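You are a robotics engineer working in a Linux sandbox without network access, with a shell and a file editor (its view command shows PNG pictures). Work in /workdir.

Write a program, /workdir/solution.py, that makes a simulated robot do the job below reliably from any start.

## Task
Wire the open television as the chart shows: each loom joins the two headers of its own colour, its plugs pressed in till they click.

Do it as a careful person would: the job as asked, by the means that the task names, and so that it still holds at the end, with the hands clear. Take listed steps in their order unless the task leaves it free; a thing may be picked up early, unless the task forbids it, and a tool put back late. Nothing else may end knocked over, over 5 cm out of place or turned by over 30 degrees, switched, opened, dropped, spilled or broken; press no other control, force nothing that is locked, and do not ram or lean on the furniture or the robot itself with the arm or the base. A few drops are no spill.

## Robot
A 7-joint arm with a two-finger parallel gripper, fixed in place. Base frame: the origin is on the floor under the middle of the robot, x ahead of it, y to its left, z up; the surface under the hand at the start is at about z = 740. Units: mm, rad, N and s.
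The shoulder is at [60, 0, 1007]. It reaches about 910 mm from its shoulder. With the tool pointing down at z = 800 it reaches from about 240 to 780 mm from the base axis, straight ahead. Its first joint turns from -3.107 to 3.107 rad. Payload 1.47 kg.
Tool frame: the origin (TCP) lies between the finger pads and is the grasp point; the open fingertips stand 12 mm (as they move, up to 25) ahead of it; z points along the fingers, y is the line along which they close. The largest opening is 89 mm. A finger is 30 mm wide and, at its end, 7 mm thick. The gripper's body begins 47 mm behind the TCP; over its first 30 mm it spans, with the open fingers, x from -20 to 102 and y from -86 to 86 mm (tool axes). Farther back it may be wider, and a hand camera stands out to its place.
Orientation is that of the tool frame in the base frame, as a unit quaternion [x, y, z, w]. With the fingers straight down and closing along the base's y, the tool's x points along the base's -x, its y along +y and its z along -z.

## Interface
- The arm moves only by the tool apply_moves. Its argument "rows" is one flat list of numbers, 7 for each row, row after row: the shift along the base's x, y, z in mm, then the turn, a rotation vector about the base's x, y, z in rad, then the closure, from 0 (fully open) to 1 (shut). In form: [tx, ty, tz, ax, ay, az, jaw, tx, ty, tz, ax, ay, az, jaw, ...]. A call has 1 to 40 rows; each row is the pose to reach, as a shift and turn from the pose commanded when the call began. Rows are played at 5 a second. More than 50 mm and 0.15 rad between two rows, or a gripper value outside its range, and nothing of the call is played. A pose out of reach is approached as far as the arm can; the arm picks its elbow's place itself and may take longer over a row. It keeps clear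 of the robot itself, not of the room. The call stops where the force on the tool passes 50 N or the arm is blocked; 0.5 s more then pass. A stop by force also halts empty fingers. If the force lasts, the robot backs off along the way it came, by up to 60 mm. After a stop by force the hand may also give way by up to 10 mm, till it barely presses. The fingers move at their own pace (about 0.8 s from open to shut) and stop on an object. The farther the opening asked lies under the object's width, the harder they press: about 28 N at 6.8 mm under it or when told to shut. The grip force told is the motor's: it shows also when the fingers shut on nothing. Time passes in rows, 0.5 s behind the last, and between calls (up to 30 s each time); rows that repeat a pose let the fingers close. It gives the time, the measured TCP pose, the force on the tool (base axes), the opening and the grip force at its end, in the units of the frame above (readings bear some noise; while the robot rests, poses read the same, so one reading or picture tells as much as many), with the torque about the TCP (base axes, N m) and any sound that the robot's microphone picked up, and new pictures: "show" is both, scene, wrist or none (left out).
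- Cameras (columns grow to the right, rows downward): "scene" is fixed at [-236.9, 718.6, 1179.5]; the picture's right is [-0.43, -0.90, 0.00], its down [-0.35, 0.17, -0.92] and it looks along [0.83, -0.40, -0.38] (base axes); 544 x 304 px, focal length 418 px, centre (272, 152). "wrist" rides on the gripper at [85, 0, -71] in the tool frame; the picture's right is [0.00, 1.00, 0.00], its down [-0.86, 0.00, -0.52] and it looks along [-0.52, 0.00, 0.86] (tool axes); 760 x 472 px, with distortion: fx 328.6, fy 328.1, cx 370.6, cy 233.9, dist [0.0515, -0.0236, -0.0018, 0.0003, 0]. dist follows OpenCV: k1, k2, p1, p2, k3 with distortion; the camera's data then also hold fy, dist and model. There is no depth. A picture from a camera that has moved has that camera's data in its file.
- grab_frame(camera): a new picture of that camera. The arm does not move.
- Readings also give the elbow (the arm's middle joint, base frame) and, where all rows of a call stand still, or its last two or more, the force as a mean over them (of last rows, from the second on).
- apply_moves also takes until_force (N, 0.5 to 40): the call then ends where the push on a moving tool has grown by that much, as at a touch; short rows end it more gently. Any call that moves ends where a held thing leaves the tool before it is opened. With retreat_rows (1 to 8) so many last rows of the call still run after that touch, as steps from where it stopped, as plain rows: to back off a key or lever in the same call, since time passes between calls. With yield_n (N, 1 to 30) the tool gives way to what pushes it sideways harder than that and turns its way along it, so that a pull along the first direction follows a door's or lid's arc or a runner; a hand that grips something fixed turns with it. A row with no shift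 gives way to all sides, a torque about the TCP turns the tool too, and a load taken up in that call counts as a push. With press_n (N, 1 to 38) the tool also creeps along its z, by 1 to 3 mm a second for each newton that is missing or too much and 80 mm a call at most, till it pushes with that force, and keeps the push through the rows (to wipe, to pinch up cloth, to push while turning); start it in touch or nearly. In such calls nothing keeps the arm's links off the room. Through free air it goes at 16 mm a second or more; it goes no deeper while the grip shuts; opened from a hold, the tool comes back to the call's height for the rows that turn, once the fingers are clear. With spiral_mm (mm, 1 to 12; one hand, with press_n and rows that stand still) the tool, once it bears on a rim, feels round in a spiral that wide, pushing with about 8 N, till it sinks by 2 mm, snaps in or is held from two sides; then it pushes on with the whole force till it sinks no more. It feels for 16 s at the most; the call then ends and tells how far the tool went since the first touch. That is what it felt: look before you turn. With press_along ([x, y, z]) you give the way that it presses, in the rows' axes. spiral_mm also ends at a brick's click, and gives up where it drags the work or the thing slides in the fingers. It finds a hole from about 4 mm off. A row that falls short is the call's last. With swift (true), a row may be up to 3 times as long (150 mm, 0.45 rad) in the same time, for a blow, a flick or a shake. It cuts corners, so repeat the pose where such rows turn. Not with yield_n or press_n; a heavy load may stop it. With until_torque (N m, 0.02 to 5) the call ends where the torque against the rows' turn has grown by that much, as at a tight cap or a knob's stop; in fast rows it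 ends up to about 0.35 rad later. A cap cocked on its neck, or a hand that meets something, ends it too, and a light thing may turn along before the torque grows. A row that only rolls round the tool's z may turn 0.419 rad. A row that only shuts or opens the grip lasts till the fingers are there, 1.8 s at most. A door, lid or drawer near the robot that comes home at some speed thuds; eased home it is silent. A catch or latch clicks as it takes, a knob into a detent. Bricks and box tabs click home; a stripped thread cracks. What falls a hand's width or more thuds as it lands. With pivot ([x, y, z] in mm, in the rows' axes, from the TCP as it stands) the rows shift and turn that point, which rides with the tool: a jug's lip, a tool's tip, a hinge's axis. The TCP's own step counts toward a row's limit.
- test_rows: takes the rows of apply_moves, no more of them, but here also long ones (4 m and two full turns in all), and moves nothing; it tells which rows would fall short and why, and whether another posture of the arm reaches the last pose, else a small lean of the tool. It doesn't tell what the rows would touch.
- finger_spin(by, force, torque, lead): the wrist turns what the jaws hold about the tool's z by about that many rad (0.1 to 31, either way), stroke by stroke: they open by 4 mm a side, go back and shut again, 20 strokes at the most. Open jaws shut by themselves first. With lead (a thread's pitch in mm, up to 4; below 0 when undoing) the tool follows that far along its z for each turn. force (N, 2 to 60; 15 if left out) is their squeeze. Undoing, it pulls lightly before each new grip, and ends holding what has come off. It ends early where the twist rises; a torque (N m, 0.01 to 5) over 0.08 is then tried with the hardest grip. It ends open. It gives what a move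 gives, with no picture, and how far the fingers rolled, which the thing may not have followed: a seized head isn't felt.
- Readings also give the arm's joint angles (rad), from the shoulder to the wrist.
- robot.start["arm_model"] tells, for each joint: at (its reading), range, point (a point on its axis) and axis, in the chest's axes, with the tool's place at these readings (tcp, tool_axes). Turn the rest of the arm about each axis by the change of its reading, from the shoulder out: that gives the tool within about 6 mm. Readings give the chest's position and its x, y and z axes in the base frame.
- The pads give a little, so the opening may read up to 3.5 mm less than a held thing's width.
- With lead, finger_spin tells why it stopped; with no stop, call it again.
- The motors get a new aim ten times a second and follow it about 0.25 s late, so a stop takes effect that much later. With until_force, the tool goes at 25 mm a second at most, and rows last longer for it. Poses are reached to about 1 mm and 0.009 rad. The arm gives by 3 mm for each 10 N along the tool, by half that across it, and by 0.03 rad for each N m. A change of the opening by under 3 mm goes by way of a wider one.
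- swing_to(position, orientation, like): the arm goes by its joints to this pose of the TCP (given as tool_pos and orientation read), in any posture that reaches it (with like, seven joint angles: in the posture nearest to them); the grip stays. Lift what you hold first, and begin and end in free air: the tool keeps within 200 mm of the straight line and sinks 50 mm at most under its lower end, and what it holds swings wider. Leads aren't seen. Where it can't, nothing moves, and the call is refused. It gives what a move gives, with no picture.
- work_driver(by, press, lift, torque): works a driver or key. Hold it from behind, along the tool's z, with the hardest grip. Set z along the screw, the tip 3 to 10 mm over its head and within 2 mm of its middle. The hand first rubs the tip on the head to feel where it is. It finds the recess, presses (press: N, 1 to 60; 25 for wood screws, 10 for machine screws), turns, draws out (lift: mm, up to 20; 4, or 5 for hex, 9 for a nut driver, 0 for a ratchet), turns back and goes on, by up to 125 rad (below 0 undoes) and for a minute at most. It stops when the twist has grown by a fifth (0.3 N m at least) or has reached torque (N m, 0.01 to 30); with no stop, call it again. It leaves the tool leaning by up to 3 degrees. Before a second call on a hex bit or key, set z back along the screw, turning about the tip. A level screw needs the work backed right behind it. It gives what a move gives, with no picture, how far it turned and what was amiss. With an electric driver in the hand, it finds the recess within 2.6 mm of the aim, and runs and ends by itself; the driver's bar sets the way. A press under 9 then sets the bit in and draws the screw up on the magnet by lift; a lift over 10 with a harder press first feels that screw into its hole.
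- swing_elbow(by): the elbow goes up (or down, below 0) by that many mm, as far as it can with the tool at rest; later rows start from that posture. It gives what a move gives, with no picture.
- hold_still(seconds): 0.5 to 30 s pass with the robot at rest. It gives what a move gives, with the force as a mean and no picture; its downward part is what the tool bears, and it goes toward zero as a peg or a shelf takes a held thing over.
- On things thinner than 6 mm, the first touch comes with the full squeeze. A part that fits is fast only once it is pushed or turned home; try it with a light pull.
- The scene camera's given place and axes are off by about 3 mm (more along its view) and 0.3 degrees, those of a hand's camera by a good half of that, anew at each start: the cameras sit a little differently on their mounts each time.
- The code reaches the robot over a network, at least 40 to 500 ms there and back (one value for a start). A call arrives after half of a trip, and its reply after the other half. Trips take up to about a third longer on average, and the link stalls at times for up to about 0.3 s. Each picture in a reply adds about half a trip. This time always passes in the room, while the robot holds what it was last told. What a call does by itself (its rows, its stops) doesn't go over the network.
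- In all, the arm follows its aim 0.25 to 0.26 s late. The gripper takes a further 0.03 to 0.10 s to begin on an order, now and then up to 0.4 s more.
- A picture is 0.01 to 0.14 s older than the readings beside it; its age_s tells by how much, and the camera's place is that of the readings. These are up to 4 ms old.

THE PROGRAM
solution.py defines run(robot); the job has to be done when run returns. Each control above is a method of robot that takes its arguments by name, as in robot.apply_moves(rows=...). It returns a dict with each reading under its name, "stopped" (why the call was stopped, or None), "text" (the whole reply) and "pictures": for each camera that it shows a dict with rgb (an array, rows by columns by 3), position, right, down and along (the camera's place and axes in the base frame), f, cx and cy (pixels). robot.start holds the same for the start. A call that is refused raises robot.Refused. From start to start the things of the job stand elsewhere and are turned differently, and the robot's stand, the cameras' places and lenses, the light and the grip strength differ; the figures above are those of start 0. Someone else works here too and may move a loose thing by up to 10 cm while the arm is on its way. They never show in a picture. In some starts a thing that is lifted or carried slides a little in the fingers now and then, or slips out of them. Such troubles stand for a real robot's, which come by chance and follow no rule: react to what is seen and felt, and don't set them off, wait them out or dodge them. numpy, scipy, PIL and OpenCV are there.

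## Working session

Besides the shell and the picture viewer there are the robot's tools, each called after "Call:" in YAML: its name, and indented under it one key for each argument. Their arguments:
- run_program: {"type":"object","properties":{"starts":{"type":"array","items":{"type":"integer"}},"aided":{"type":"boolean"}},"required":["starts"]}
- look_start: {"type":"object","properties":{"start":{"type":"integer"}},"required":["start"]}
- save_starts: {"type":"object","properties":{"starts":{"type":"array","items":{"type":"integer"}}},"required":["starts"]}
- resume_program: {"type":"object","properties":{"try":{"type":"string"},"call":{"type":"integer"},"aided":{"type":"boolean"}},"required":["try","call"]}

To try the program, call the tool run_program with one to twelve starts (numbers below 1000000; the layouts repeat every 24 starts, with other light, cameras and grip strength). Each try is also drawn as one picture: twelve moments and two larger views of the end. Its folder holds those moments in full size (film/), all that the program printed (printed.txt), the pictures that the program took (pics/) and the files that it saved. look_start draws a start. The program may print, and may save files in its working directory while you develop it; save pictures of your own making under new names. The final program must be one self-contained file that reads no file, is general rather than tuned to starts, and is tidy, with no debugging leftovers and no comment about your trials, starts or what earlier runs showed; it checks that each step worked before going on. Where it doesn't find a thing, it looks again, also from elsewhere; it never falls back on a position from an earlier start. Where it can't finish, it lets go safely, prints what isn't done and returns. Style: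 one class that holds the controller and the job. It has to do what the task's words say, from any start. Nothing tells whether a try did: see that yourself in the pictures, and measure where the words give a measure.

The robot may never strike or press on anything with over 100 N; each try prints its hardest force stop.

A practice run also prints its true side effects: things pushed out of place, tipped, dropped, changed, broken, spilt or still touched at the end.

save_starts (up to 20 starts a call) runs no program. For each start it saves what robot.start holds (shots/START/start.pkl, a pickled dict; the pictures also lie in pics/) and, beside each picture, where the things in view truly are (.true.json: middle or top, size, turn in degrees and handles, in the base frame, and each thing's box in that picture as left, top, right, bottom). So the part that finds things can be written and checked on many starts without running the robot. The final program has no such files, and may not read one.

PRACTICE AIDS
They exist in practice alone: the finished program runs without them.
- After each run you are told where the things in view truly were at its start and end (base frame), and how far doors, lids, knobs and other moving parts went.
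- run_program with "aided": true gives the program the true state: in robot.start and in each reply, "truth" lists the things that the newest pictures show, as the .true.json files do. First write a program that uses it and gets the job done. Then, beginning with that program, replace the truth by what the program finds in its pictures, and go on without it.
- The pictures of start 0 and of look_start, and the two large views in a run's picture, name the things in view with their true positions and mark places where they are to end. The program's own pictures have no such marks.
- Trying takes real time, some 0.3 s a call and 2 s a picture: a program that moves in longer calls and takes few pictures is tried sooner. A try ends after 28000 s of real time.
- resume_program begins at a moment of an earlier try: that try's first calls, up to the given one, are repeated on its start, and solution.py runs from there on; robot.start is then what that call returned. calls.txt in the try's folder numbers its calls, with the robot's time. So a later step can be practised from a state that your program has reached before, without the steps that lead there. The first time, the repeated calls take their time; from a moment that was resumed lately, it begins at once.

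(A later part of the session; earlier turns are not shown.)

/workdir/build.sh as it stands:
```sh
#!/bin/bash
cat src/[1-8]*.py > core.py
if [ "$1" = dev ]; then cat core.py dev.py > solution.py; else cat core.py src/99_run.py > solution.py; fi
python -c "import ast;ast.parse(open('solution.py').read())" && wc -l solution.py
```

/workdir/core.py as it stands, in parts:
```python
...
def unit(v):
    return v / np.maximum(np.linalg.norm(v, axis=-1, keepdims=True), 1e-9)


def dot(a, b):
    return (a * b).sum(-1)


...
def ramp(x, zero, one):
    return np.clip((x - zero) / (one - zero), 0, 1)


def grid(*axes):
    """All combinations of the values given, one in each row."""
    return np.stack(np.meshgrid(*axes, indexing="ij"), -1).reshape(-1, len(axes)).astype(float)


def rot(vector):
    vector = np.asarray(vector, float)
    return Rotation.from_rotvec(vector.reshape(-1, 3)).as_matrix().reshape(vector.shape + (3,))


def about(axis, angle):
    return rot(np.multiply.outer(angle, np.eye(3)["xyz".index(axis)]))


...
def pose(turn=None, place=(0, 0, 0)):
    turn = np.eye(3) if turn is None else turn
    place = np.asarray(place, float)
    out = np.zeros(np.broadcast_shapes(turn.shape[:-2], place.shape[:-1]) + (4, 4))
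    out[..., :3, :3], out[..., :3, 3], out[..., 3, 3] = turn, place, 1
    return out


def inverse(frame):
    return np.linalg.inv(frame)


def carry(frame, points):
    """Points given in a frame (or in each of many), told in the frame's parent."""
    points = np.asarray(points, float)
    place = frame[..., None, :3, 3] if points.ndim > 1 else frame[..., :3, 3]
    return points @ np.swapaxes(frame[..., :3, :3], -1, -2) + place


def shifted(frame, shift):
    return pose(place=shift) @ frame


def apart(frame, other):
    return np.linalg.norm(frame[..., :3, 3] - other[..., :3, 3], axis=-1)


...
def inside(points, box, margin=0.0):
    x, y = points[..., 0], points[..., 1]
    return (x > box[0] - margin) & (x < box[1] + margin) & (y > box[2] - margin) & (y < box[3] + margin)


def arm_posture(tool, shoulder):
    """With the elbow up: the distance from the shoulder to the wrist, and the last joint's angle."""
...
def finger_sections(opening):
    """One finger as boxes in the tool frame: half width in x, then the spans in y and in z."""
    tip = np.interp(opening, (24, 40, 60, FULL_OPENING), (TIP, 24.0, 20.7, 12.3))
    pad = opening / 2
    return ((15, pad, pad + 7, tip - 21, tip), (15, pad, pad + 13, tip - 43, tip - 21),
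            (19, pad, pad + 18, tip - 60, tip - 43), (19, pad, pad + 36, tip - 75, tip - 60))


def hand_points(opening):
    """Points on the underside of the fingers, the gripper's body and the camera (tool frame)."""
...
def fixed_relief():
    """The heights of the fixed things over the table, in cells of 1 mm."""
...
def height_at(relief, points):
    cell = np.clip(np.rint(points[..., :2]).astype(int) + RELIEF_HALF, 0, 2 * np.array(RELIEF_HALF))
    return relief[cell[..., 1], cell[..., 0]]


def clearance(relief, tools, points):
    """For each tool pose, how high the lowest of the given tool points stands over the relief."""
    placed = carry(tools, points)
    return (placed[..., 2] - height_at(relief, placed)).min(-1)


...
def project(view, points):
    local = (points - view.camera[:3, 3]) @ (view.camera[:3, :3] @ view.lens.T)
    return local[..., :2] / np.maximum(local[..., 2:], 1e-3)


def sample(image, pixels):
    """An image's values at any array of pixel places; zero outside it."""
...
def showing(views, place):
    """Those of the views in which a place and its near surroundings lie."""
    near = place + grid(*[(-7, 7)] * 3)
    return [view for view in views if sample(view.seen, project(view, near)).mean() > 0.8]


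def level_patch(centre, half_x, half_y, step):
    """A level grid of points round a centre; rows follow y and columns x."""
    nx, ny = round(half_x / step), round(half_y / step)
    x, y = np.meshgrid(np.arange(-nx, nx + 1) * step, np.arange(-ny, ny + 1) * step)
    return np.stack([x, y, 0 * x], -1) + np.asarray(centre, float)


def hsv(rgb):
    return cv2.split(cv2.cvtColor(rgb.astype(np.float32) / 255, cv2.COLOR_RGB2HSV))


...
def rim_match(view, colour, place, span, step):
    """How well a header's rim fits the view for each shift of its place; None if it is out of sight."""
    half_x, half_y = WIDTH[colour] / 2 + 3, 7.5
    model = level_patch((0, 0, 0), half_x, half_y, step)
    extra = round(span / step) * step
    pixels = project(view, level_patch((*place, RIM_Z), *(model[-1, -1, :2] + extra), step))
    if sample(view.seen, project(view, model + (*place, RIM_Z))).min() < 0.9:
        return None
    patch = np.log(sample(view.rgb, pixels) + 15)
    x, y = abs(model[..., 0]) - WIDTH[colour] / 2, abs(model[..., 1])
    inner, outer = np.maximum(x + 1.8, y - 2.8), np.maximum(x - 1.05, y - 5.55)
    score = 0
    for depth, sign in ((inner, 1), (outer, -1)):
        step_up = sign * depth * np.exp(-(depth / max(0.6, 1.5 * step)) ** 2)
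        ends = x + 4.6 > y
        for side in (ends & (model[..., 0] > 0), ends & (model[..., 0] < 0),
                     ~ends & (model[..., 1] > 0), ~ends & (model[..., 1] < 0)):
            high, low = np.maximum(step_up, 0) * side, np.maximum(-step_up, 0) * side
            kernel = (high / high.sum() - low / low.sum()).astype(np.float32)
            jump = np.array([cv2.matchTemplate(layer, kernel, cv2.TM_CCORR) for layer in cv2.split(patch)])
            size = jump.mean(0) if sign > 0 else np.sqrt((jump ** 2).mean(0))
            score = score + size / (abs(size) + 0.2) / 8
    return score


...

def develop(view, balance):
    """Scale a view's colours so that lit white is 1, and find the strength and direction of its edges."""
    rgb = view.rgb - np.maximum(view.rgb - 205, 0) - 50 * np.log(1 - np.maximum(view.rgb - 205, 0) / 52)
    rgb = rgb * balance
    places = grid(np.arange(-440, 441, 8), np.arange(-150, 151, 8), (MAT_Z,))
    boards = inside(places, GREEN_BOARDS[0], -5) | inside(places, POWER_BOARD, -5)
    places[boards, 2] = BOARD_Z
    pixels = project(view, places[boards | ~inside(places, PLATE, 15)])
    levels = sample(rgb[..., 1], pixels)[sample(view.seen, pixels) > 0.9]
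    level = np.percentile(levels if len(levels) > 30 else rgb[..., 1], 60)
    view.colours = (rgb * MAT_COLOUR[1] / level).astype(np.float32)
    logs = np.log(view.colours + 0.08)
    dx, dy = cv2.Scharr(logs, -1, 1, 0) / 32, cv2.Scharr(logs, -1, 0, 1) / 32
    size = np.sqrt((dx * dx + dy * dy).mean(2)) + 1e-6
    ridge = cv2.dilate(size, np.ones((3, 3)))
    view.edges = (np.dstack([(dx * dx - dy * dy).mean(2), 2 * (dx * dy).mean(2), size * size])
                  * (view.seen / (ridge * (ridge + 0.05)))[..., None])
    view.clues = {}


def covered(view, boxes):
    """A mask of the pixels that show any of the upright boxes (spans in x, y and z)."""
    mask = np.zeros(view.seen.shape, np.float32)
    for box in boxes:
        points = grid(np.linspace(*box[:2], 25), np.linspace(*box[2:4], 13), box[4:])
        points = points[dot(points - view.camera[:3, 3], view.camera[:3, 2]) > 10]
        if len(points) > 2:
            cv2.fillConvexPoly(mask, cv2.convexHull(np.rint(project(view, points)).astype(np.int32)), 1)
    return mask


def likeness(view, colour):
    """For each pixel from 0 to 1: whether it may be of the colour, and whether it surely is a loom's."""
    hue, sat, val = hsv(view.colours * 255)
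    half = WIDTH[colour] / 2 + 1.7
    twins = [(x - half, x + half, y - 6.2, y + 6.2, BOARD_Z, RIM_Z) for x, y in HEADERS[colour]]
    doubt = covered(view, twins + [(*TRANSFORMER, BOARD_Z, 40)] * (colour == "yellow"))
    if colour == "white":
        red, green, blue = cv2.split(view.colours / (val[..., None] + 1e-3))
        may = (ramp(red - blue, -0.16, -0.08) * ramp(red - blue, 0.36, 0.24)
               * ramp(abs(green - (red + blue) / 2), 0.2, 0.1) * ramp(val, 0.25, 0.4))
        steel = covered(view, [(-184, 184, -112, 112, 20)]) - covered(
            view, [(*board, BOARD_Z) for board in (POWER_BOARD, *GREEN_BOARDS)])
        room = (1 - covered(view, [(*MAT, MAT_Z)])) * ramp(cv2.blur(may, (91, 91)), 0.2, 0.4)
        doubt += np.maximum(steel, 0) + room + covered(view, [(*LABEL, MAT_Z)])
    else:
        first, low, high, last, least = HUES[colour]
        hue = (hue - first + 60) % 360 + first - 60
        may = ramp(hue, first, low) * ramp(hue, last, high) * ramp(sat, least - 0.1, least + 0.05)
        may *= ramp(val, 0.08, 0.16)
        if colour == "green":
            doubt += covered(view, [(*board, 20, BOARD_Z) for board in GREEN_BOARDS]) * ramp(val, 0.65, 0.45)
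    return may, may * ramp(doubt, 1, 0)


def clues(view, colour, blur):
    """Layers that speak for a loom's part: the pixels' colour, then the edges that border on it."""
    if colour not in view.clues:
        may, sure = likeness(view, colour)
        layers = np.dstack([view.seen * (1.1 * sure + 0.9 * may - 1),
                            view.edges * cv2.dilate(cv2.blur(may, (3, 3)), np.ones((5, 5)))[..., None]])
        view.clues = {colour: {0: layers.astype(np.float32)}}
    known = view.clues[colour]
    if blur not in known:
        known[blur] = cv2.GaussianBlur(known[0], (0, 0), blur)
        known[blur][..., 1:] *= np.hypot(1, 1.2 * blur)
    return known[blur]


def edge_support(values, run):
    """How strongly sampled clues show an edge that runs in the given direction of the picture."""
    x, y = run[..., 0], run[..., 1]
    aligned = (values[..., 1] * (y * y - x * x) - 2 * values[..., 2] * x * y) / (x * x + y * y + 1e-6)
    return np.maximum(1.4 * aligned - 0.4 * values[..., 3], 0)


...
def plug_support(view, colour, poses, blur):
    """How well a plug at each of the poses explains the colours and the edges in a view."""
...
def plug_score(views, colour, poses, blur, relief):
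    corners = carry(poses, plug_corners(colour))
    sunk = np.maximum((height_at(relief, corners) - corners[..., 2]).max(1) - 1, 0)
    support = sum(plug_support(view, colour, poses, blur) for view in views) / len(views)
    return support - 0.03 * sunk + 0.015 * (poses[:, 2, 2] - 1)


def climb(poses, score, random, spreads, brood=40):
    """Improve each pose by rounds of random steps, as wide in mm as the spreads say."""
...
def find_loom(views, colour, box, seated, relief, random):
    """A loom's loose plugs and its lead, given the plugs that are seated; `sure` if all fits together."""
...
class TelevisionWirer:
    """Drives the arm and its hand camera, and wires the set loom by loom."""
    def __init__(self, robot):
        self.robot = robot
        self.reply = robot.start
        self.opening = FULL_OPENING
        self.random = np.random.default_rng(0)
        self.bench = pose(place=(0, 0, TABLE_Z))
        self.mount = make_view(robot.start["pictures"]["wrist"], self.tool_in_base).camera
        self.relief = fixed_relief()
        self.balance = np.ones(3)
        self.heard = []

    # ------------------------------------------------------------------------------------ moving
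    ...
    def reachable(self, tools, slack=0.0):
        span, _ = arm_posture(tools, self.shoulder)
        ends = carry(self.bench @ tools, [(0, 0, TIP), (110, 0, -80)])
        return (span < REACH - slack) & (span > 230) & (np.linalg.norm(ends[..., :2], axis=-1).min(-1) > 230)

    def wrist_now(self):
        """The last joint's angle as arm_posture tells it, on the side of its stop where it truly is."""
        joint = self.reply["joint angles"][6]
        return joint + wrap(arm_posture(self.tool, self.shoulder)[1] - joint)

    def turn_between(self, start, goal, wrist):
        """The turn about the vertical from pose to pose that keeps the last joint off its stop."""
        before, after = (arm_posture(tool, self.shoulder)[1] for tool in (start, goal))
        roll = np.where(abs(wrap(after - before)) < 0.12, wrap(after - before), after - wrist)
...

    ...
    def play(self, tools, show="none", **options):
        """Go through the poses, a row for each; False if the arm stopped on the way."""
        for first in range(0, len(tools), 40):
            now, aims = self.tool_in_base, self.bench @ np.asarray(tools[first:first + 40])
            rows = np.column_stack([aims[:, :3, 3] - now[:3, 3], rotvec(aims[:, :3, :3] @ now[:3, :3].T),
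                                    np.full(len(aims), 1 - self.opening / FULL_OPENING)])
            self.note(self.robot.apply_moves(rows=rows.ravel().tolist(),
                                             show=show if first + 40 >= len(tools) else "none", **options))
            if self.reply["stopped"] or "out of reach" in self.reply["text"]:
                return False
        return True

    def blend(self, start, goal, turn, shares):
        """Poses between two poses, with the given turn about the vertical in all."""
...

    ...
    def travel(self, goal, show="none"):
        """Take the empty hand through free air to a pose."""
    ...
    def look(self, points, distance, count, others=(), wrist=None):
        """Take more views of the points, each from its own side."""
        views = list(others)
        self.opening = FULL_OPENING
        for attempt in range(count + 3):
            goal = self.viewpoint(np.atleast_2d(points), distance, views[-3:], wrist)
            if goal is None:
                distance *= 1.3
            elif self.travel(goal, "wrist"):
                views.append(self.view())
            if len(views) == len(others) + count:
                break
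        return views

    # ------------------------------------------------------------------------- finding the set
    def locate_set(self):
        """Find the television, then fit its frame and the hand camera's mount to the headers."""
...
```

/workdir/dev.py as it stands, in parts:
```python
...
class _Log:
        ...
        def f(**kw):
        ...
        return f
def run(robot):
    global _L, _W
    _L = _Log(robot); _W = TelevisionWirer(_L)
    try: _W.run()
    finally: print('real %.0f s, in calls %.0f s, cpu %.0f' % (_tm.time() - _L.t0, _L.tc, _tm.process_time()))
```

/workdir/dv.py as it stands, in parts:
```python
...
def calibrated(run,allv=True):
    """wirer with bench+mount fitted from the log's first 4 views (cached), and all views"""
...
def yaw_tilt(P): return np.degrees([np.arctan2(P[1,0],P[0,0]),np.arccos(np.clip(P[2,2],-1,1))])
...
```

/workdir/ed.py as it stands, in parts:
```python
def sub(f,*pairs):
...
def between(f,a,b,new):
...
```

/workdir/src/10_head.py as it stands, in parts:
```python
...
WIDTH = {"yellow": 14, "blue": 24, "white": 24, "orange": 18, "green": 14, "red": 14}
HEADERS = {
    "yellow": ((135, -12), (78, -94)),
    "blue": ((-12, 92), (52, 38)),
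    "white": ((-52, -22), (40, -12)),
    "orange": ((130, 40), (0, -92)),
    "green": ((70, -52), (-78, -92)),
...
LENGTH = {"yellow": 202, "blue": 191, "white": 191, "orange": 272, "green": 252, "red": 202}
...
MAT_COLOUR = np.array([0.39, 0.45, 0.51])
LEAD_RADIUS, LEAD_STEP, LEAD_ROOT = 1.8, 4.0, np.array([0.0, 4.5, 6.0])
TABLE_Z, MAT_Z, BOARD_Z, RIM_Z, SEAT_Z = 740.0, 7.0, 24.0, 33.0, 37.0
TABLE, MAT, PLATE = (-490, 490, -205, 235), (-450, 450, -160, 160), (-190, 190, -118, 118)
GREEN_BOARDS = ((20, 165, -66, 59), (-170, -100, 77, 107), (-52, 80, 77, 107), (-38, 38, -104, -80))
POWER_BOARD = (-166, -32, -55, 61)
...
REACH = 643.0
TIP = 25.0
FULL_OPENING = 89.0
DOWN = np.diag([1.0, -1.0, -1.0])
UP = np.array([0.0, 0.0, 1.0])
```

View /workdir/v/a.png

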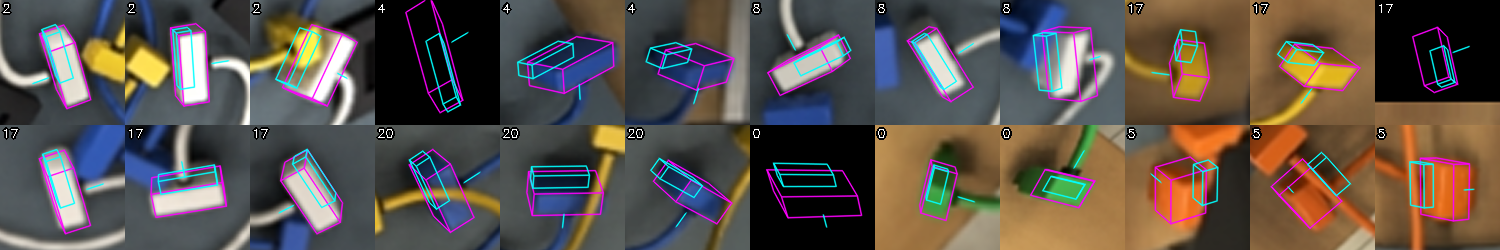

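```bash
cd /workdir && python - <<'E'
from ed import *
between('src/35_colour.py','def develop(','def covered(','''def develop(view, balance):
    """Add to a view the strength and direction of its edges, and each pixel's likeness to each loom."""
    rgb = view.rgb - np.maximum(view.rgb - 205, 0) - 50 * np.log(1 - np.maximum(view.rgb - 205, 0) / 52)
    rgb *= balance
    places = grid(np.arange(-440, 441, 8), np.arange(-150, 151, 8), (MAT_Z,))
    boards = inside(places, GREEN_BOARDS[0], -5) | inside(places, POWER_BOARD, -5)
    places[boards, 2] = BOARD_Z
    pixels = project(view, places[boards | ~inside(places, PLATE, 15)])
    levels = sample(rgb[..., 1], pixels)[sample(view.seen, pixels) > 0.9]
    rgb *= MAT_COLOUR[1] / max(np.percentile(levels if len(levels) > 30 else rgb[..., 1], 60), 1e-3)
    logs = np.log(rgb + 0.08)
    dx, dy = cv2.Scharr(logs, -1, 1, 0) / 32, cv2.Scharr(logs, -1, 0, 1) / 32
    size = np.sqrt((dx * dx + dy * dy).mean(2)) + 1e-6
    ridge = cv2.dilate(size, np.ones((3, 3)))
    view.edges = (np.dstack([(dx * dx - dy * dy).mean(2), 2 * (dx * dy).mean(2), size * size])
                  * (view.seen / (ridge * (ridge + 0.05)))[..., None])
    view.likeness = {colour: (255 * np.array(likeness(view, rgb, colour))).astype(np.uint8) for colour in WIDTH}
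    view.clues = {}


''')
sub('src/35_colour.py',("def likeness(view, colour):","def likeness(view, rgb, colour):"),("hsv(view.colours * 255)","hsv(rgb * 255)"),("view.colours / (val","rgb / (val"))
between('src/35_colour.py','def clues(','def edge_support','''def clues(view, colour, blur):
    """Layers that speak for a loom's part: the pixels' colour, then the edges that border on it."""
    if colour not in view.clues:
        may, sure = view.likeness[colour] / np.float32(255)
        hidden = np.max([view.likeness[other][1] for other in WIDTH if other != colour], 0) / np.float32(255)
        view.clues = {colour: np.dstack([
            view.seen * (1.1 * sure - 0.1 - 0.9 * (1 - may) * (1 - 0.8 * hidden)),
            view.edges * cv2.dilate(cv2.blur(may, (3, 3)), np.ones((5, 5)))[..., None]])}
    if blur not in view.clues:
        view.clues = {colour: view.clues[colour], blur: cv2.GaussianBlur(view.clues[colour], (0, 0), blur)}
        view.clues[blur][..., 1:] *= np.hypot(1, 1.2 * blur)
    return view.clues[blur]


''')
E
cat > src/50_grip.py <<'E'
# ------------------------------------------------------------------------------------------- holds

def seat_pose(colour, header, way):
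    """The pose of a plug that is home in a header, its lead toward the chart (way 0) or away (way 1)."""
    return pose(about("z", np.pi * way), (*HEADERS[colour][header], SEAT_Z))


def heading_of(plug):
    """The turn about the vertical that a plug would have if it were stood up the shortest way."""
    return np.arctan2(plug[..., 1, 0] - plug[..., 0, 1], plug[..., 0, 0] + plug[..., 1, 1])


def plug_points(colour, plug):
    return carry(plug, grid(np.linspace(-0.5, 0.5, 7) * WIDTH[colour], (-4.5, 0, 4.5), (-8, -4, 3, 10)))


def width_grips():
    """Ways to hold a plug by its narrow sides: the tool's pose in the plug's frame, and a cost for each."""
    side, pitch, shift, depth = grid((1, -1), np.radians(np.arange(-180, 180, 7.5)), np.arange(-12, 13, 3),
                                     (0.5, 3, 5.5)).T
    grips = (pose(about("x", pitch) @ about("z", side * np.pi / 2) @ DOWN, BODY)
             @ pose(place=np.column_stack([-shift, 0 * shift, depth - TIP])))
    face = carry(inverse(grips), BODY + grid((0,), np.linspace(-4, 4, 5), np.linspace(-6.5, 6.5, 14)))
    held = ((abs(face[..., 0]) < 13) & (face[..., 2] < TIP)).mean(1)
    cost = 10 * np.maximum(0.7 - held, 0) + (shift / 9) ** 2 + 0.1 * abs(depth - 3)
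    return grips[held > 0.4], cost[held > 0.4]


def finger_gap(tools, inner, opening, points):
    """For each tool pose, how far the points stay off the fingers as these come down and close in."""
    points = points[np.linalg.norm(points - carry(tools, (0, 0, TIP)).mean(0), axis=1) < 65]
    if not len(points):
        return np.full(len(tools), 50.0)
    local = (points - tools[:, None, :3, 3]).astype(np.float32) @ tools[:, :3, :3].astype(np.float32)
    x, y, z = abs(local[..., 0]), abs(local[..., 1]), local[..., 2]
    return np.min([np.maximum(np.maximum(x - half, z - front), np.maximum(inner / 2 - y, y - outer)).min(1)
                   for half, _, outer, _, front in finger_sections(opening)[:3]], 0)


def hanging_arc(colour, held, free):
    """The way of a held plug from where its loom lies at rest to where the free plug just lifts off."""
    offset = (free - held) * (1, 1, 0)
    spread = np.linalg.norm(offset)
    stretched = spread + 0.33 * (LENGTH[colour] - spread)
    share = np.linspace(0, 1, 13)[:, None]
    rise = share * np.arccos(min(0.6 * spread, 110) / stretched)
    radius = spread + (stretched - spread) * share
    level = np.minimum(radius * np.cos(rise), spread + 5 * share)
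    return held + offset - unit(offset) * level + UP * (radius * np.sin(rise) + share * (free - held)[2])


E
cat > src/65_know.py <<'E'
    # ------------------------------------------------------------------------- knowing the looms

    def loom_points(self, colour):
        loom = self.looms[colour]
        return np.vstack([loom.lead] + [plug_points(colour, plug) for plug in loom.plugs])

    def update(self, colour, views, box=None):
        """Find a loom in the views, in the box or else near where it was."""
        if box is None:
            points = self.loom_points(colour)
            box = np.column_stack([points.min(0) - 90, points.max(0) + 90]).ravel()[:4]
        return find_loom(views, colour, box, list(self.seated[colour].values()), self.ground, self.random)

    def survey(self, box, colours):
        """Look over a part of the table for the given looms."""
        views = self.look(grid(box[:2], np.linspace(*box[2:], 3), (10,)), 300, 3)
        for colour in colours:
            loom = self.update(colour, views, np.add(box, (-40, 40, -30, 30)))
            if loom and loom.score > 0.8 and (colour not in self.looms or not self.looms[colour].sure):
                self.looms[colour] = loom

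    def study(self, colour):
        """Look closely at a loom and its neighbours; False if it isn't seen whole where it was."""
        views, points = [], self.loom_points(colour)
        for count in (3, 2, 3):
            distance = np.clip(0.75 * np.linalg.norm(np.ptp(points, axis=0)) + 70, 190, 300)
            views = self.look(points, distance, count, views)[-4:]
            loom = self.update(colour, views)
            if loom is None:
                break
            self.looms[colour] = loom
            points = self.loom_points(colour)
            if loom.sure:
                near = cKDTree(points)
                for other in self.looms:
                    if other != colour and near.query(self.loom_points(other))[0].min() < 45:
                        seen = self.update(other, views)
                        if seen and seen.sure:
                            self.looms[other] = seen
                self.views = views
                return True
        del self.looms[colour]
        return False

    def obstacles(self, without=None):
        """Points on all plugs but the given one, and points on all leads."""
        plugs = [plug_points(colour, plug) for colour, loom in self.looms.items()
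                 for plug in loom.plugs + list(self.seated[colour].values()) if plug is not without]
        return np.vstack(plugs + [np.empty((0, 3))]), np.vstack([loom.lead for loom in self.looms.values()])

    def burden(self, colour):
        """In how many places other loose looms lie over a loom."""
        points = self.loom_points(colour)
        count = 0
        for other, loom in self.looms.items():
            if other != colour and loom.plugs:
                above = self.loom_points(other)[:, None] - points
                count += ((np.linalg.norm(above[..., :2], axis=2) < 3) & (above[..., 2] > 1)).any()
        return count

E
cat > src/70_plan.py <<'E'
    # ----------------------------------------------------------------------------------- planning

    def posture_cost(self, tools):
        """How awkward the tool poses are for the arm; infinite where it can't take them."""
        span, joint = arm_posture(tools, self.shoulder)
        lean = np.arccos(np.clip(-tools[..., 2, 2], -1, 1))
        cost = 4 * lean ** 2 + 0.8 * lean + 5 * ramp(abs(joint), 2.8, 3.1) + 3 * ramp(span, REACH - 12, REACH)
        return np.where(self.reachable(tools) & (lean < 1), cost, np.inf)

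    def best_picks(self, colour, plug, grips, width):
        """For each grip: the best tool pose to take the plug with it, the opening for it and the cost."""
        hard, soft = self.obstacles(plug)
        picks, openings, costs = plug @ grips, np.zeros(len(grips)), np.full(len(grips), np.inf)
        for skew in grid((0,), *[(0, -0.17, 0.17, -0.34, 0.34)] * 2):
            if np.linalg.norm(skew) > 0.4:
                continue
            opening = width + 7 + 12 * np.linalg.norm(skew)
            tools = plug @ pose(rot(skew), BODY) @ pose(place=-BODY) @ grips
            cost = self.posture_cost(tools) + 16 * dot(skew, skew) + 2 * np.linalg.norm(skew)
            cost[~self.reachable(tools @ pose(place=(0, 0, -STAND_OFF)))] = np.inf
            open_ = np.flatnonzero(cost < costs)
            if not len(open_):
                continue
            tools, cost = tools[open_], cost[open_]
            room = np.minimum(clearance(self.relief, tools, hand_points(opening)),
                              finger_gap(tools, opening, opening, hard))
            cost += (np.where(room > 0.7, 3 * ramp(room, 3.5, 0.7), np.inf)
                     + 2 * (finger_gap(tools, width, opening, hard) < 0)
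                     + 4 * ramp(finger_gap(tools, width, opening, soft), 3.5, -3))
            better = cost < costs[open_]
            index = open_[better]
            picks[index], openings[index], costs[index] = tools[better], opening, cost[better]
        return picks, openings, costs

    def seating_cost(self, colour, plug, seat, grips):
        """For each grip, how awkward it is to press the plug home with it."""
        tools, opening = seat @ grips, WIDTH[colour] + 7
        hard, _ = self.obstacles(plug)
        room = np.minimum(clearance(self.relief, tools, hand_points(opening)) - 1.5,
                          finger_gap(tools, opening, opening, hard))
        return self.posture_cost(tools) + np.where((room > 0) & self.reachable(shifted(tools, 20 * UP)),
                                                   2 * ramp(room, 2, 0), np.inf)

    def laid_out(self, colour, plug, goal):
        """Where a loose loom's lead and far plug come to lie once the given plug stands at the goal."""
        loom = self.looms[colour]
        move = pose(about("z", heading_of(goal) - heading_of(plug)), goal[:3, 3]) @ pose(place=-plug[:3, 3])
        free = move @ next(other for other in loom.plugs if other is not plug)
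        free[2, 3] = height_at(self.ground, free[:3, 3]) + 10
        return carry(move, loom.lead), free

    def landing_cost(self, colour, lead, free):
        """How hard it will be to see and take a plug, with its lead, where it is to be laid."""
        around = level_patch(free[:3, 3], 30, 30, 5).reshape(-1, 3)
        weight = np.exp(-(np.linalg.norm(around - free[:3, 3], axis=1) / 25) ** 2)
        height = height_at(self.relief, around)
        trouble = 5 * (height > BOARD_Z + 1) + 2 * (abs(height - np.median(height)) > 5) + 10 * (height > 45)
        trouble += 20 * ~inside(around, TABLE, -10) + 5 * (around[:, 1] > 115)
        if colour == "green":
            trouble += 4 * sum(inside(around, board) for board in GREEN_BOARDS)
        if colour == "white":
            trouble += 3 * (height == 20)
        if colour == "orange":
            trouble += 2 * inside(around, POWER_BOARD)
        cost = 0
        for other, loom in self.looms.items():
            if other != colour:
                near = cKDTree(self.loom_points(other)[:, :2])
                trouble += 5 * (near.query(around[:, :2])[0] < 8)
                cost += (near.query(lead[:, :2])[0].min() < 8) * (2 if loom.plugs else 0.3)
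        span, _ = arm_posture(pose(DOWN, free[:3, 3] + 60 * UP), self.shoulder)
        return cost + np.average(trouble, weights=weight) + 6 * ramp(span, REACH - 25, REACH + 60)

    def plan_seating(self, colour):
        """The cheapest way to take one of a loom's loose plugs and press it into a free header."""
        grips, grip_costs = width_grips()
        upright = grips[:, 2, 2] < -0.6
        grips, grip_costs = grips[upright], grip_costs[upright]
        plans = []
        for plug in self.looms[colour].plugs:
            picks, openings, pick_costs = self.best_picks(colour, plug, grips, WIDTH[colour])
            for header, way in itertools.product({0, 1} - set(self.seated[colour]), (0, 1)):
                seat = seat_pose(colour, header, way)
                costs = grip_costs + pick_costs + self.seating_cost(colour, plug, seat, grips)
                turns = self.turn_between(picks, seat @ grips, arm_posture(picks, self.shoulder)[1])
                if self.seated[colour]:
                    costs += 0.3 * turns ** 2
                else:
                    costs += self.landing_cost(colour, *self.laid_out(colour, plug, seat)) + 0.1 * abs(turns)
                best = costs.argmin()
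                plans.append(SimpleNamespace(colour=colour, plug=plug, width=WIDTH[colour], pick=picks[best],
                                             opening=openings[best], grip=grips[best], header=header, goal=seat,
                                             cost=costs[best]))
        return min(plans, key=lambda plan: plan.cost)

E
cat > src/75_act.py <<'E'
    # ----------------------------------------------------------------------------------- handling

    def settle(self, goal, show="none"):
        """Take out what error is left after a move to the goal."""
        self.play([goal] * 2)
        miss = goal[:3, 3] - self.tool[:3, 3]
        if np.linalg.norm(miss) > 0.4 or show != "none":
            self.play([shifted(goal, 0.7 * np.clip(miss, -2, 2))] * 2, show)

    def grip_to(self, opening):
        self.opening = opening
        self.play([self.tool] * 2)

    def holding(self, width):
        return width - 3.6 < self.reply["opening"] < width + 1.6

    def let_go(self, width):
        """Open the fingers a little and draw them back and up."""
        self.grip_to(width + 7)
        back = self.tool @ pose(place=(0, 0, -20))
        self.move(*self.within_reach(np.array([back, shifted(back, 45 * UP)])), step=15)

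    def take(self, plan):
        """Check from close by that the plug is still there, then go down on it and shut the fingers."""
        self.opening = plan.opening
        back = pose(place=(0, 0, -STAND_OFF))
        above = self.within_reach(shifted(plan.pick @ back, 30 * UP)[None])[0]
        if not (self.travel(above) and self.move(plan.pick @ back, rest=1, show="wrist")):
            return False
        view = self.view()
        views = showing(self.views + [view], plan.plug[:3, 3])
        poses, _ = climb(plan.plug[None], lambda poses: plug_score(views, plan.colour, poses, 0.4, self.ground),
                         self.random, (0.5, 0.4, 0.3, 0.2, 0.15), 80)
        if plug_support(view, plan.colour, poses, 0.4)[0] < 0.3:
            return False
        pick = poses[0] @ inverse(plan.plug) @ plan.pick
        self.move(pick @ pose(place=(0, 0, -18)), step=12)
        self.settle(pick @ pose(place=(0, 0, -18)))
        self.move(pick, step=4, rest=1, until_force=3.5)
        if apart(self.tool, pick) < 3:
            self.grip_to(0)
            if self.holding(plan.width):
                return True
        self.let_go(max(plan.width, self.reply["opening"]))
        return False

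    def within_reach(self, tools):
        """The poses, each leaned about its fingertips or drawn forward as little as reach and room ask."""
        tips = carry(tools, (0, 0, TIP))
        outward = unit(np.cross(tips - self.shoulder, UP))
        ways = grid(np.arange(0, 0.8, 0.04), (0, 0.08, 0.16, 0.3), (0, 15, 40, 80))
        ways = ways[np.argsort(ways @ (1, 1, 0.008))]
        out = []
        for tool, tip, axis in zip(tools, tips, outward):
            trials = pose(rot(np.outer(ways[:, 0], axis) + np.outer(ways[:, 1], (1, 0, 0))),
                          tip - np.outer(ways[:, 2], (0, 1, 0))) @ shifted(tool, -tip)
            good = self.reachable(trials, 2) & (clearance(self.relief, trials, hand_points(0)[-24:]) > 5)
            out.append(trials[good.argmax()])
        return np.array(out)

    def transfer(self, plan, goal):
        """Carry the held plug to a pose, and with it a loose loom, which is laid down as it lay."""
        start, end = self.tool, goal @ plan.grip
        here, there = plan.plug[:3, 3], goal[:3, 3]
        free = [plug for plug in self.looms[plan.colour].plugs if plug is not plan.plug]
        if free:
            lead, landing = self.laid_out(plan.colour, plan.plug, plan.goal)
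            rise = hanging_arc(plan.colour, here, free[0][:3, 3])
            fall = hanging_arc(plan.colour, plan.goal[:3, 3], landing[:3, 3])
            rise = np.vstack([here + 15 * UP, rise[rise[:, 2] > here[2] + 25]])
            fall = np.vstack([there, fall[fall[:, 2] > there[2] + 10]])[::-1]
            height = max(rise[-1, 2] + 70, fall[0, 2] + 55, 0.6 * LENGTH[plan.colour] + 70)
            self.looms[plan.colour].lead, self.looms[plan.colour].plugs = lead, [plan.goal, landing]
        else:
            rise, fall = np.array([here + 12 * UP + 0.03 * (there - here)]), np.array([there])
            height = there[2]
            rise = np.vstack([rise, (here + 0.25 * (there - here)) * (1, 1, 0) + height * UP])
            self.looms[plan.colour].plugs = [plan.goal]
        rise = shifted(start, np.vstack([rise, (*rise[-1, :2], height)]) - here)
        fall = shifted(end, np.vstack([(*fall[0, :2], height), fall]) - there)
        across = self.blend(rise[-1], fall[0], self.turn_between(start, end, self.wrist_now()), np.linspace(0, 1, 25))
        return all(self.move(*self.within_reach(part), step=step, rest=rest) and self.holding(plan.width)
                   for part, step, rest in ((rise, 16, 0), (across, 24, 1), (fall, 12, 0)))

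    def check_grip(self, plan):
        """Fit the held plug's pose in the fingers to a picture; False if it isn't seen there."""
        view = self.view()
        x, z, pitch = grid(np.arange(-7, 7.1, 1), np.arange(-5, 7.1, 1), np.radians(np.arange(-48, 49, 6))).T
        slips, best = np.column_stack([x, z, pitch]), np.zeros(3)
        held = inverse(plan.grip)
        middle = carry(held, BODY)
        for scale, blur in ((1, 0.8), (0.25, 0.3)):
            x, z, pitch = (best + scale * slips).T
            poses = pose(about("y", pitch), middle + np.column_stack([x, 0 * x, z])) @ shifted(held, -middle)
            support = plug_support(view, plan.colour, self.tool @ poses, blur)
            index = (support - 0.015 * np.sqrt(x * x + z * z + (8 * pitch) ** 2 + 1)).argmax()
            best = best + scale * slips[index]
        plan.slip, plan.support, plan.view = best, support[index], view
        if support[index] > 0.3:
            plan.grip = inverse(poses[index])
        return support[index] > 0.3

    def press_home(self, plan):
        """Set the held plug on its header and press till it clicks."""
        for _ in range(3):
            self.check_grip(plan)
            seat = plan.goal @ plan.grip
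            self.move(shifted(seat, 20 * UP), step=12)
            self.move(shifted(seat, 8.5 * UP), step=4, until_force=4)
            self.settle(shifted(seat, 8.5 * UP))
            self.heard.clear()
            self.play([self.tool] * 5, press_n=15, spiral_mm=4, press_along=[0, 0, -1])
            if any("snap" in sound for sound in self.heard):
                return True
            self.move(shifted(self.tool, 10 * UP), shifted(seat, HOVER * UP), step=10, rest=1)
            if not self.holding(plan.width):
                break
        return False

    def seat_plug(self, plan):
        if not self.take(plan):
            return
        if self.transfer(plan, shifted(plan.goal, HOVER * UP)) and self.press_home(plan):
            self.seated[plan.colour][plan.header] = plan.goal
            self.looms[plan.colour].plugs = self.looms[plan.colour].plugs[1:]
        self.let_go(plan.width)

E
cat > src/80_job.py <<'E'
    # ------------------------------------------------------------------------------------ the job

    def run(self):
        if not self.locate_set():
            print("Not done: the television was not found.")
            return
        self.survey((-480, -190, -200, 200), ("yellow", "blue", "white"))
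        self.survey((190, 480, -200, 200), ("orange", "green", "red"))
        tries = dict.fromkeys(WIDTH, 0)
        while True:
            todo = [colour for colour in self.looms if len(self.seated[colour]) < 2 and tries[colour] < 4]
            if not todo:
                break
            colour = min(todo, key=lambda c: (-len(self.seated[c]), self.burden(c), LENGTH[c]))
            tries[colour] += 1
            if self.study(colour):
                plan = self.plan_seating(colour)
                if np.isfinite(plan.cost):
                    self.seat_plug(plan)
                else:
                    tries[colour] += 4
        self.look(grid((-150, 150), (-100, 100), (RIM_Z,)), 240, 3)
        print({colour: len(seats) for colour, seats in self.seated.items()})


E
python - <<'E'
from ed import *
sub('src/60_ctrl.py',("        self.relief = fixed_relief()\n","        self.relief = cv2.dilate(fixed_relief(), np.ones((3, 3)))\n        self.ground = cv2.erode(fixed_relief(), np.ones((5, 5)))\n"),
("        self.heard = []\n","        self.heard, self.views = [], []\n        self.looms, self.seated = {}, {colour: {} for colour in WIDTH}\n"),
("                    return views\n            self.move","                    return True\n            self.move"),("        return None\n\n    def fit_set","        return False\n\n    def fit_set"))
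sub('src/10_head.py',("TIP = 25.0\n","TIP, STAND_OFF, HOVER = 25.0, 40.0, 40.0\n"),("TABLE_Z, MAT_Z,","BODY = np.array([0.0, 0.0, 3.0])\nTABLE_Z, MAT_Z,"))
between('dev.py','def run(robot):',None,'''def _yt(P): return '(%.0f %.0f %.0f y%.0f t%.0f)' % (*P[:3, 3], np.degrees(heading_of(P)), np.degrees(np.arccos(np.clip(P[2, 2], -1, 1))))
def _say(*a): print('%4d %4.0fs' % (_L.n, _W.reply['time']), *a)
def _state(tag, **kw):
    _pk.dump(dict(n=_L.n, tag=tag, looms=_W.looms, seated=_W.seated, bench=_W.bench, mount=_W.mount, balance=_W.balance, **kw), _S); _S.flush()
def _bare(p): return SimpleNamespace(**{k: v for k, v in vars(p).items() if k != 'view'})
def _after(name, f):
    if not hasattr(TelevisionWirer, name): return
    g = getattr(TelevisionWirer, name)
    def h(s, *a, **k):
        r = g(s, *a, **k); f(s, r, *a, **k); return r
    setattr(TelevisionWirer, name, h)
def _lm(s, c): return c + (' %s %.2f ' % ('sure' if s.looms[c].sure else 'UNSURE', s.looms[c].score) + ' '.join(map(_yt, s.looms[c].plugs)) if c in s.looms else ' LOST')
def _plan(s, p, *a):
    if p is None: return _say('no plan')
    g = inverse(p.grip); m = carry(g, BODY)
    _say('plan', p.colour, _yt(p.plug), '->', _yt(p.goal), 'cost %.1f pitch %.0f shift %.0f depth %.1f open %.0f lean %.0f q7 %.1f>%.1f' % (p.cost, np.degrees(np.arctan2(g[0, 2], -g[2, 2])), m[0], TIP - m[2], p.opening - p.width, np.degrees(np.arccos(-p.pick[2, 2])), arm_posture(p.pick, s.shoulder)[1], arm_posture(p.goal @ p.grip, s.shoulder)[1]))
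    _state('plan', plan=_bare(p))
_after('locate_set', lambda s, r: _pk.dump((s.bench, s.mount), open('cal.pkl', 'wb')))
_after('survey', lambda s, r, b, cs: (_say('survey', ' | '.join(_lm(s, c) for c in cs)), _state('survey')))
_after('study', lambda s, r, c, *a: (_say('study', _lm(s, c)), _state('study', colour=c)))
for _n in ('plan_seating', 'plan_righting', 'plan_drag'): _after(_n, _plan)
_after('take', lambda s, r, p: r or _say('TAKE FAILED'))
_after('transfer', lambda s, r, *a: r or _say('TRANSFER FAILED', s.reply['opening'], s.reply['stopped']))
_after('check_grip', lambda s, r, p: (_say('grip %.2f x %.1f z %.1f pitch %.0f op %.1f' % (p.support, *p.slip[:2], np.degrees(p.slip[2]), s.reply['opening'] - p.width)), _state('grip', plan=_bare(p), tool=s.tool)))
_after('press_home', lambda s, r, p: _say('seated' if r else 'PRESS FAILED', (s.tool @ inverse(p.grip) - p.goal)[:3, 3].round(1)))
def run(robot):
    global _L, _W, _S
    _S = open('state.pkl', 'wb')
    _L = _Log(robot); _W = TelevisionWirer(_L)
    try: _W.run()
    finally: print('real %.0f s, in calls %.0f s, cpu %.0f' % (_tm.time() - _L.t0, _L.tc, _tm.process_time()))
''')
sub('dev.py',("            return o\n","            if o.get('heard') and o['heard'] != 'snap': print('  !call', s.n, 'heard', o['heard'])\n            return o\n"))
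E
./build.sh dev; cat > /tmp/a.py <<'E'
from dv import *
from core import *
for s in (0,14):
    W,L,V=calibrated(f'013_start{s}')
    for c in WIDTH:
        left=c in('yellow','blue','white'); vs=V[4:7] if left else V[7:10]
        W.looms[c]=W.update(c,vs,(-520,-130,-230,250) if left else (130,520,-230,250))
    for c in WIDTH:
        t=time.time(); p=W.plan_seating(c); print(s,c,W.burden(c),'%.1f'%p.cost,p.plug[:3,3],p.goal[:3,3],yaw_tilt(p.pick),'t %.1f'%(time.time()-t))
    t=time.time(); W.within_reach(np.array([p.pick]*25)); print(time.time()-t)
E
python /tmp/a.py
```

```text
1257 solution.py
0 yellow 1 1.9 [-362.16  -60.91   17.18] [ 78. -94.  37.] [128.92 172.02] t 0.5
0 blue 1 0.7 [-299.43  -41.82   17.35] [52. 38. 37.] [ 55.61 177.15] t 0.5
0 white 0 2.2 [-427.49   76.23   18.02] [-52. -22.  37.] [-88.76 171.52] t 0.3
0 orange 0 3.1 [208.31   4.58  16.81] [  0. -92.  37.] [ 37.04 163.4 ] t 0.4
0 green 0 0.5 [ 246.92 -154.47   16.24] [-78. -92.  37.] [ 96.48 178.51] t 0.4
0 red 1 1.0 [228.74 -71.14  18.2 ] [-140.   92.   37.] [141.03 162.23] t 0.4
0.041513681411743164
14 yellow 0 0.9 [-481.72  -58.55   10.28] [135. -12.  37.] [164.41 174.71] t 0.2
14 blue 0 0.1 [-281.24  -32.5    16.88] [52. 38. 37.] [ 20.98 179.27] t 0.3
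14 white 0 5.9 [-362.69  159.6    16.92] [-52. -22.  37.] [-81.54 152.66] t 0.2
14 orange 0 2.7 [217.28 113.5   16.71] [130.  40.  37.] [ 41.66 163.5 ] t 0.3
14 green 0 2.1 [ 388.71 -111.06   17.89] [-78. -92.  37.] [ 94.41 173.82] t 0.3
14 red 1 3.5 [288.77 -40.78  17.51] [-52.  34.  37.] [168.19 173.81] t 0.5
0.027463912963867188
```

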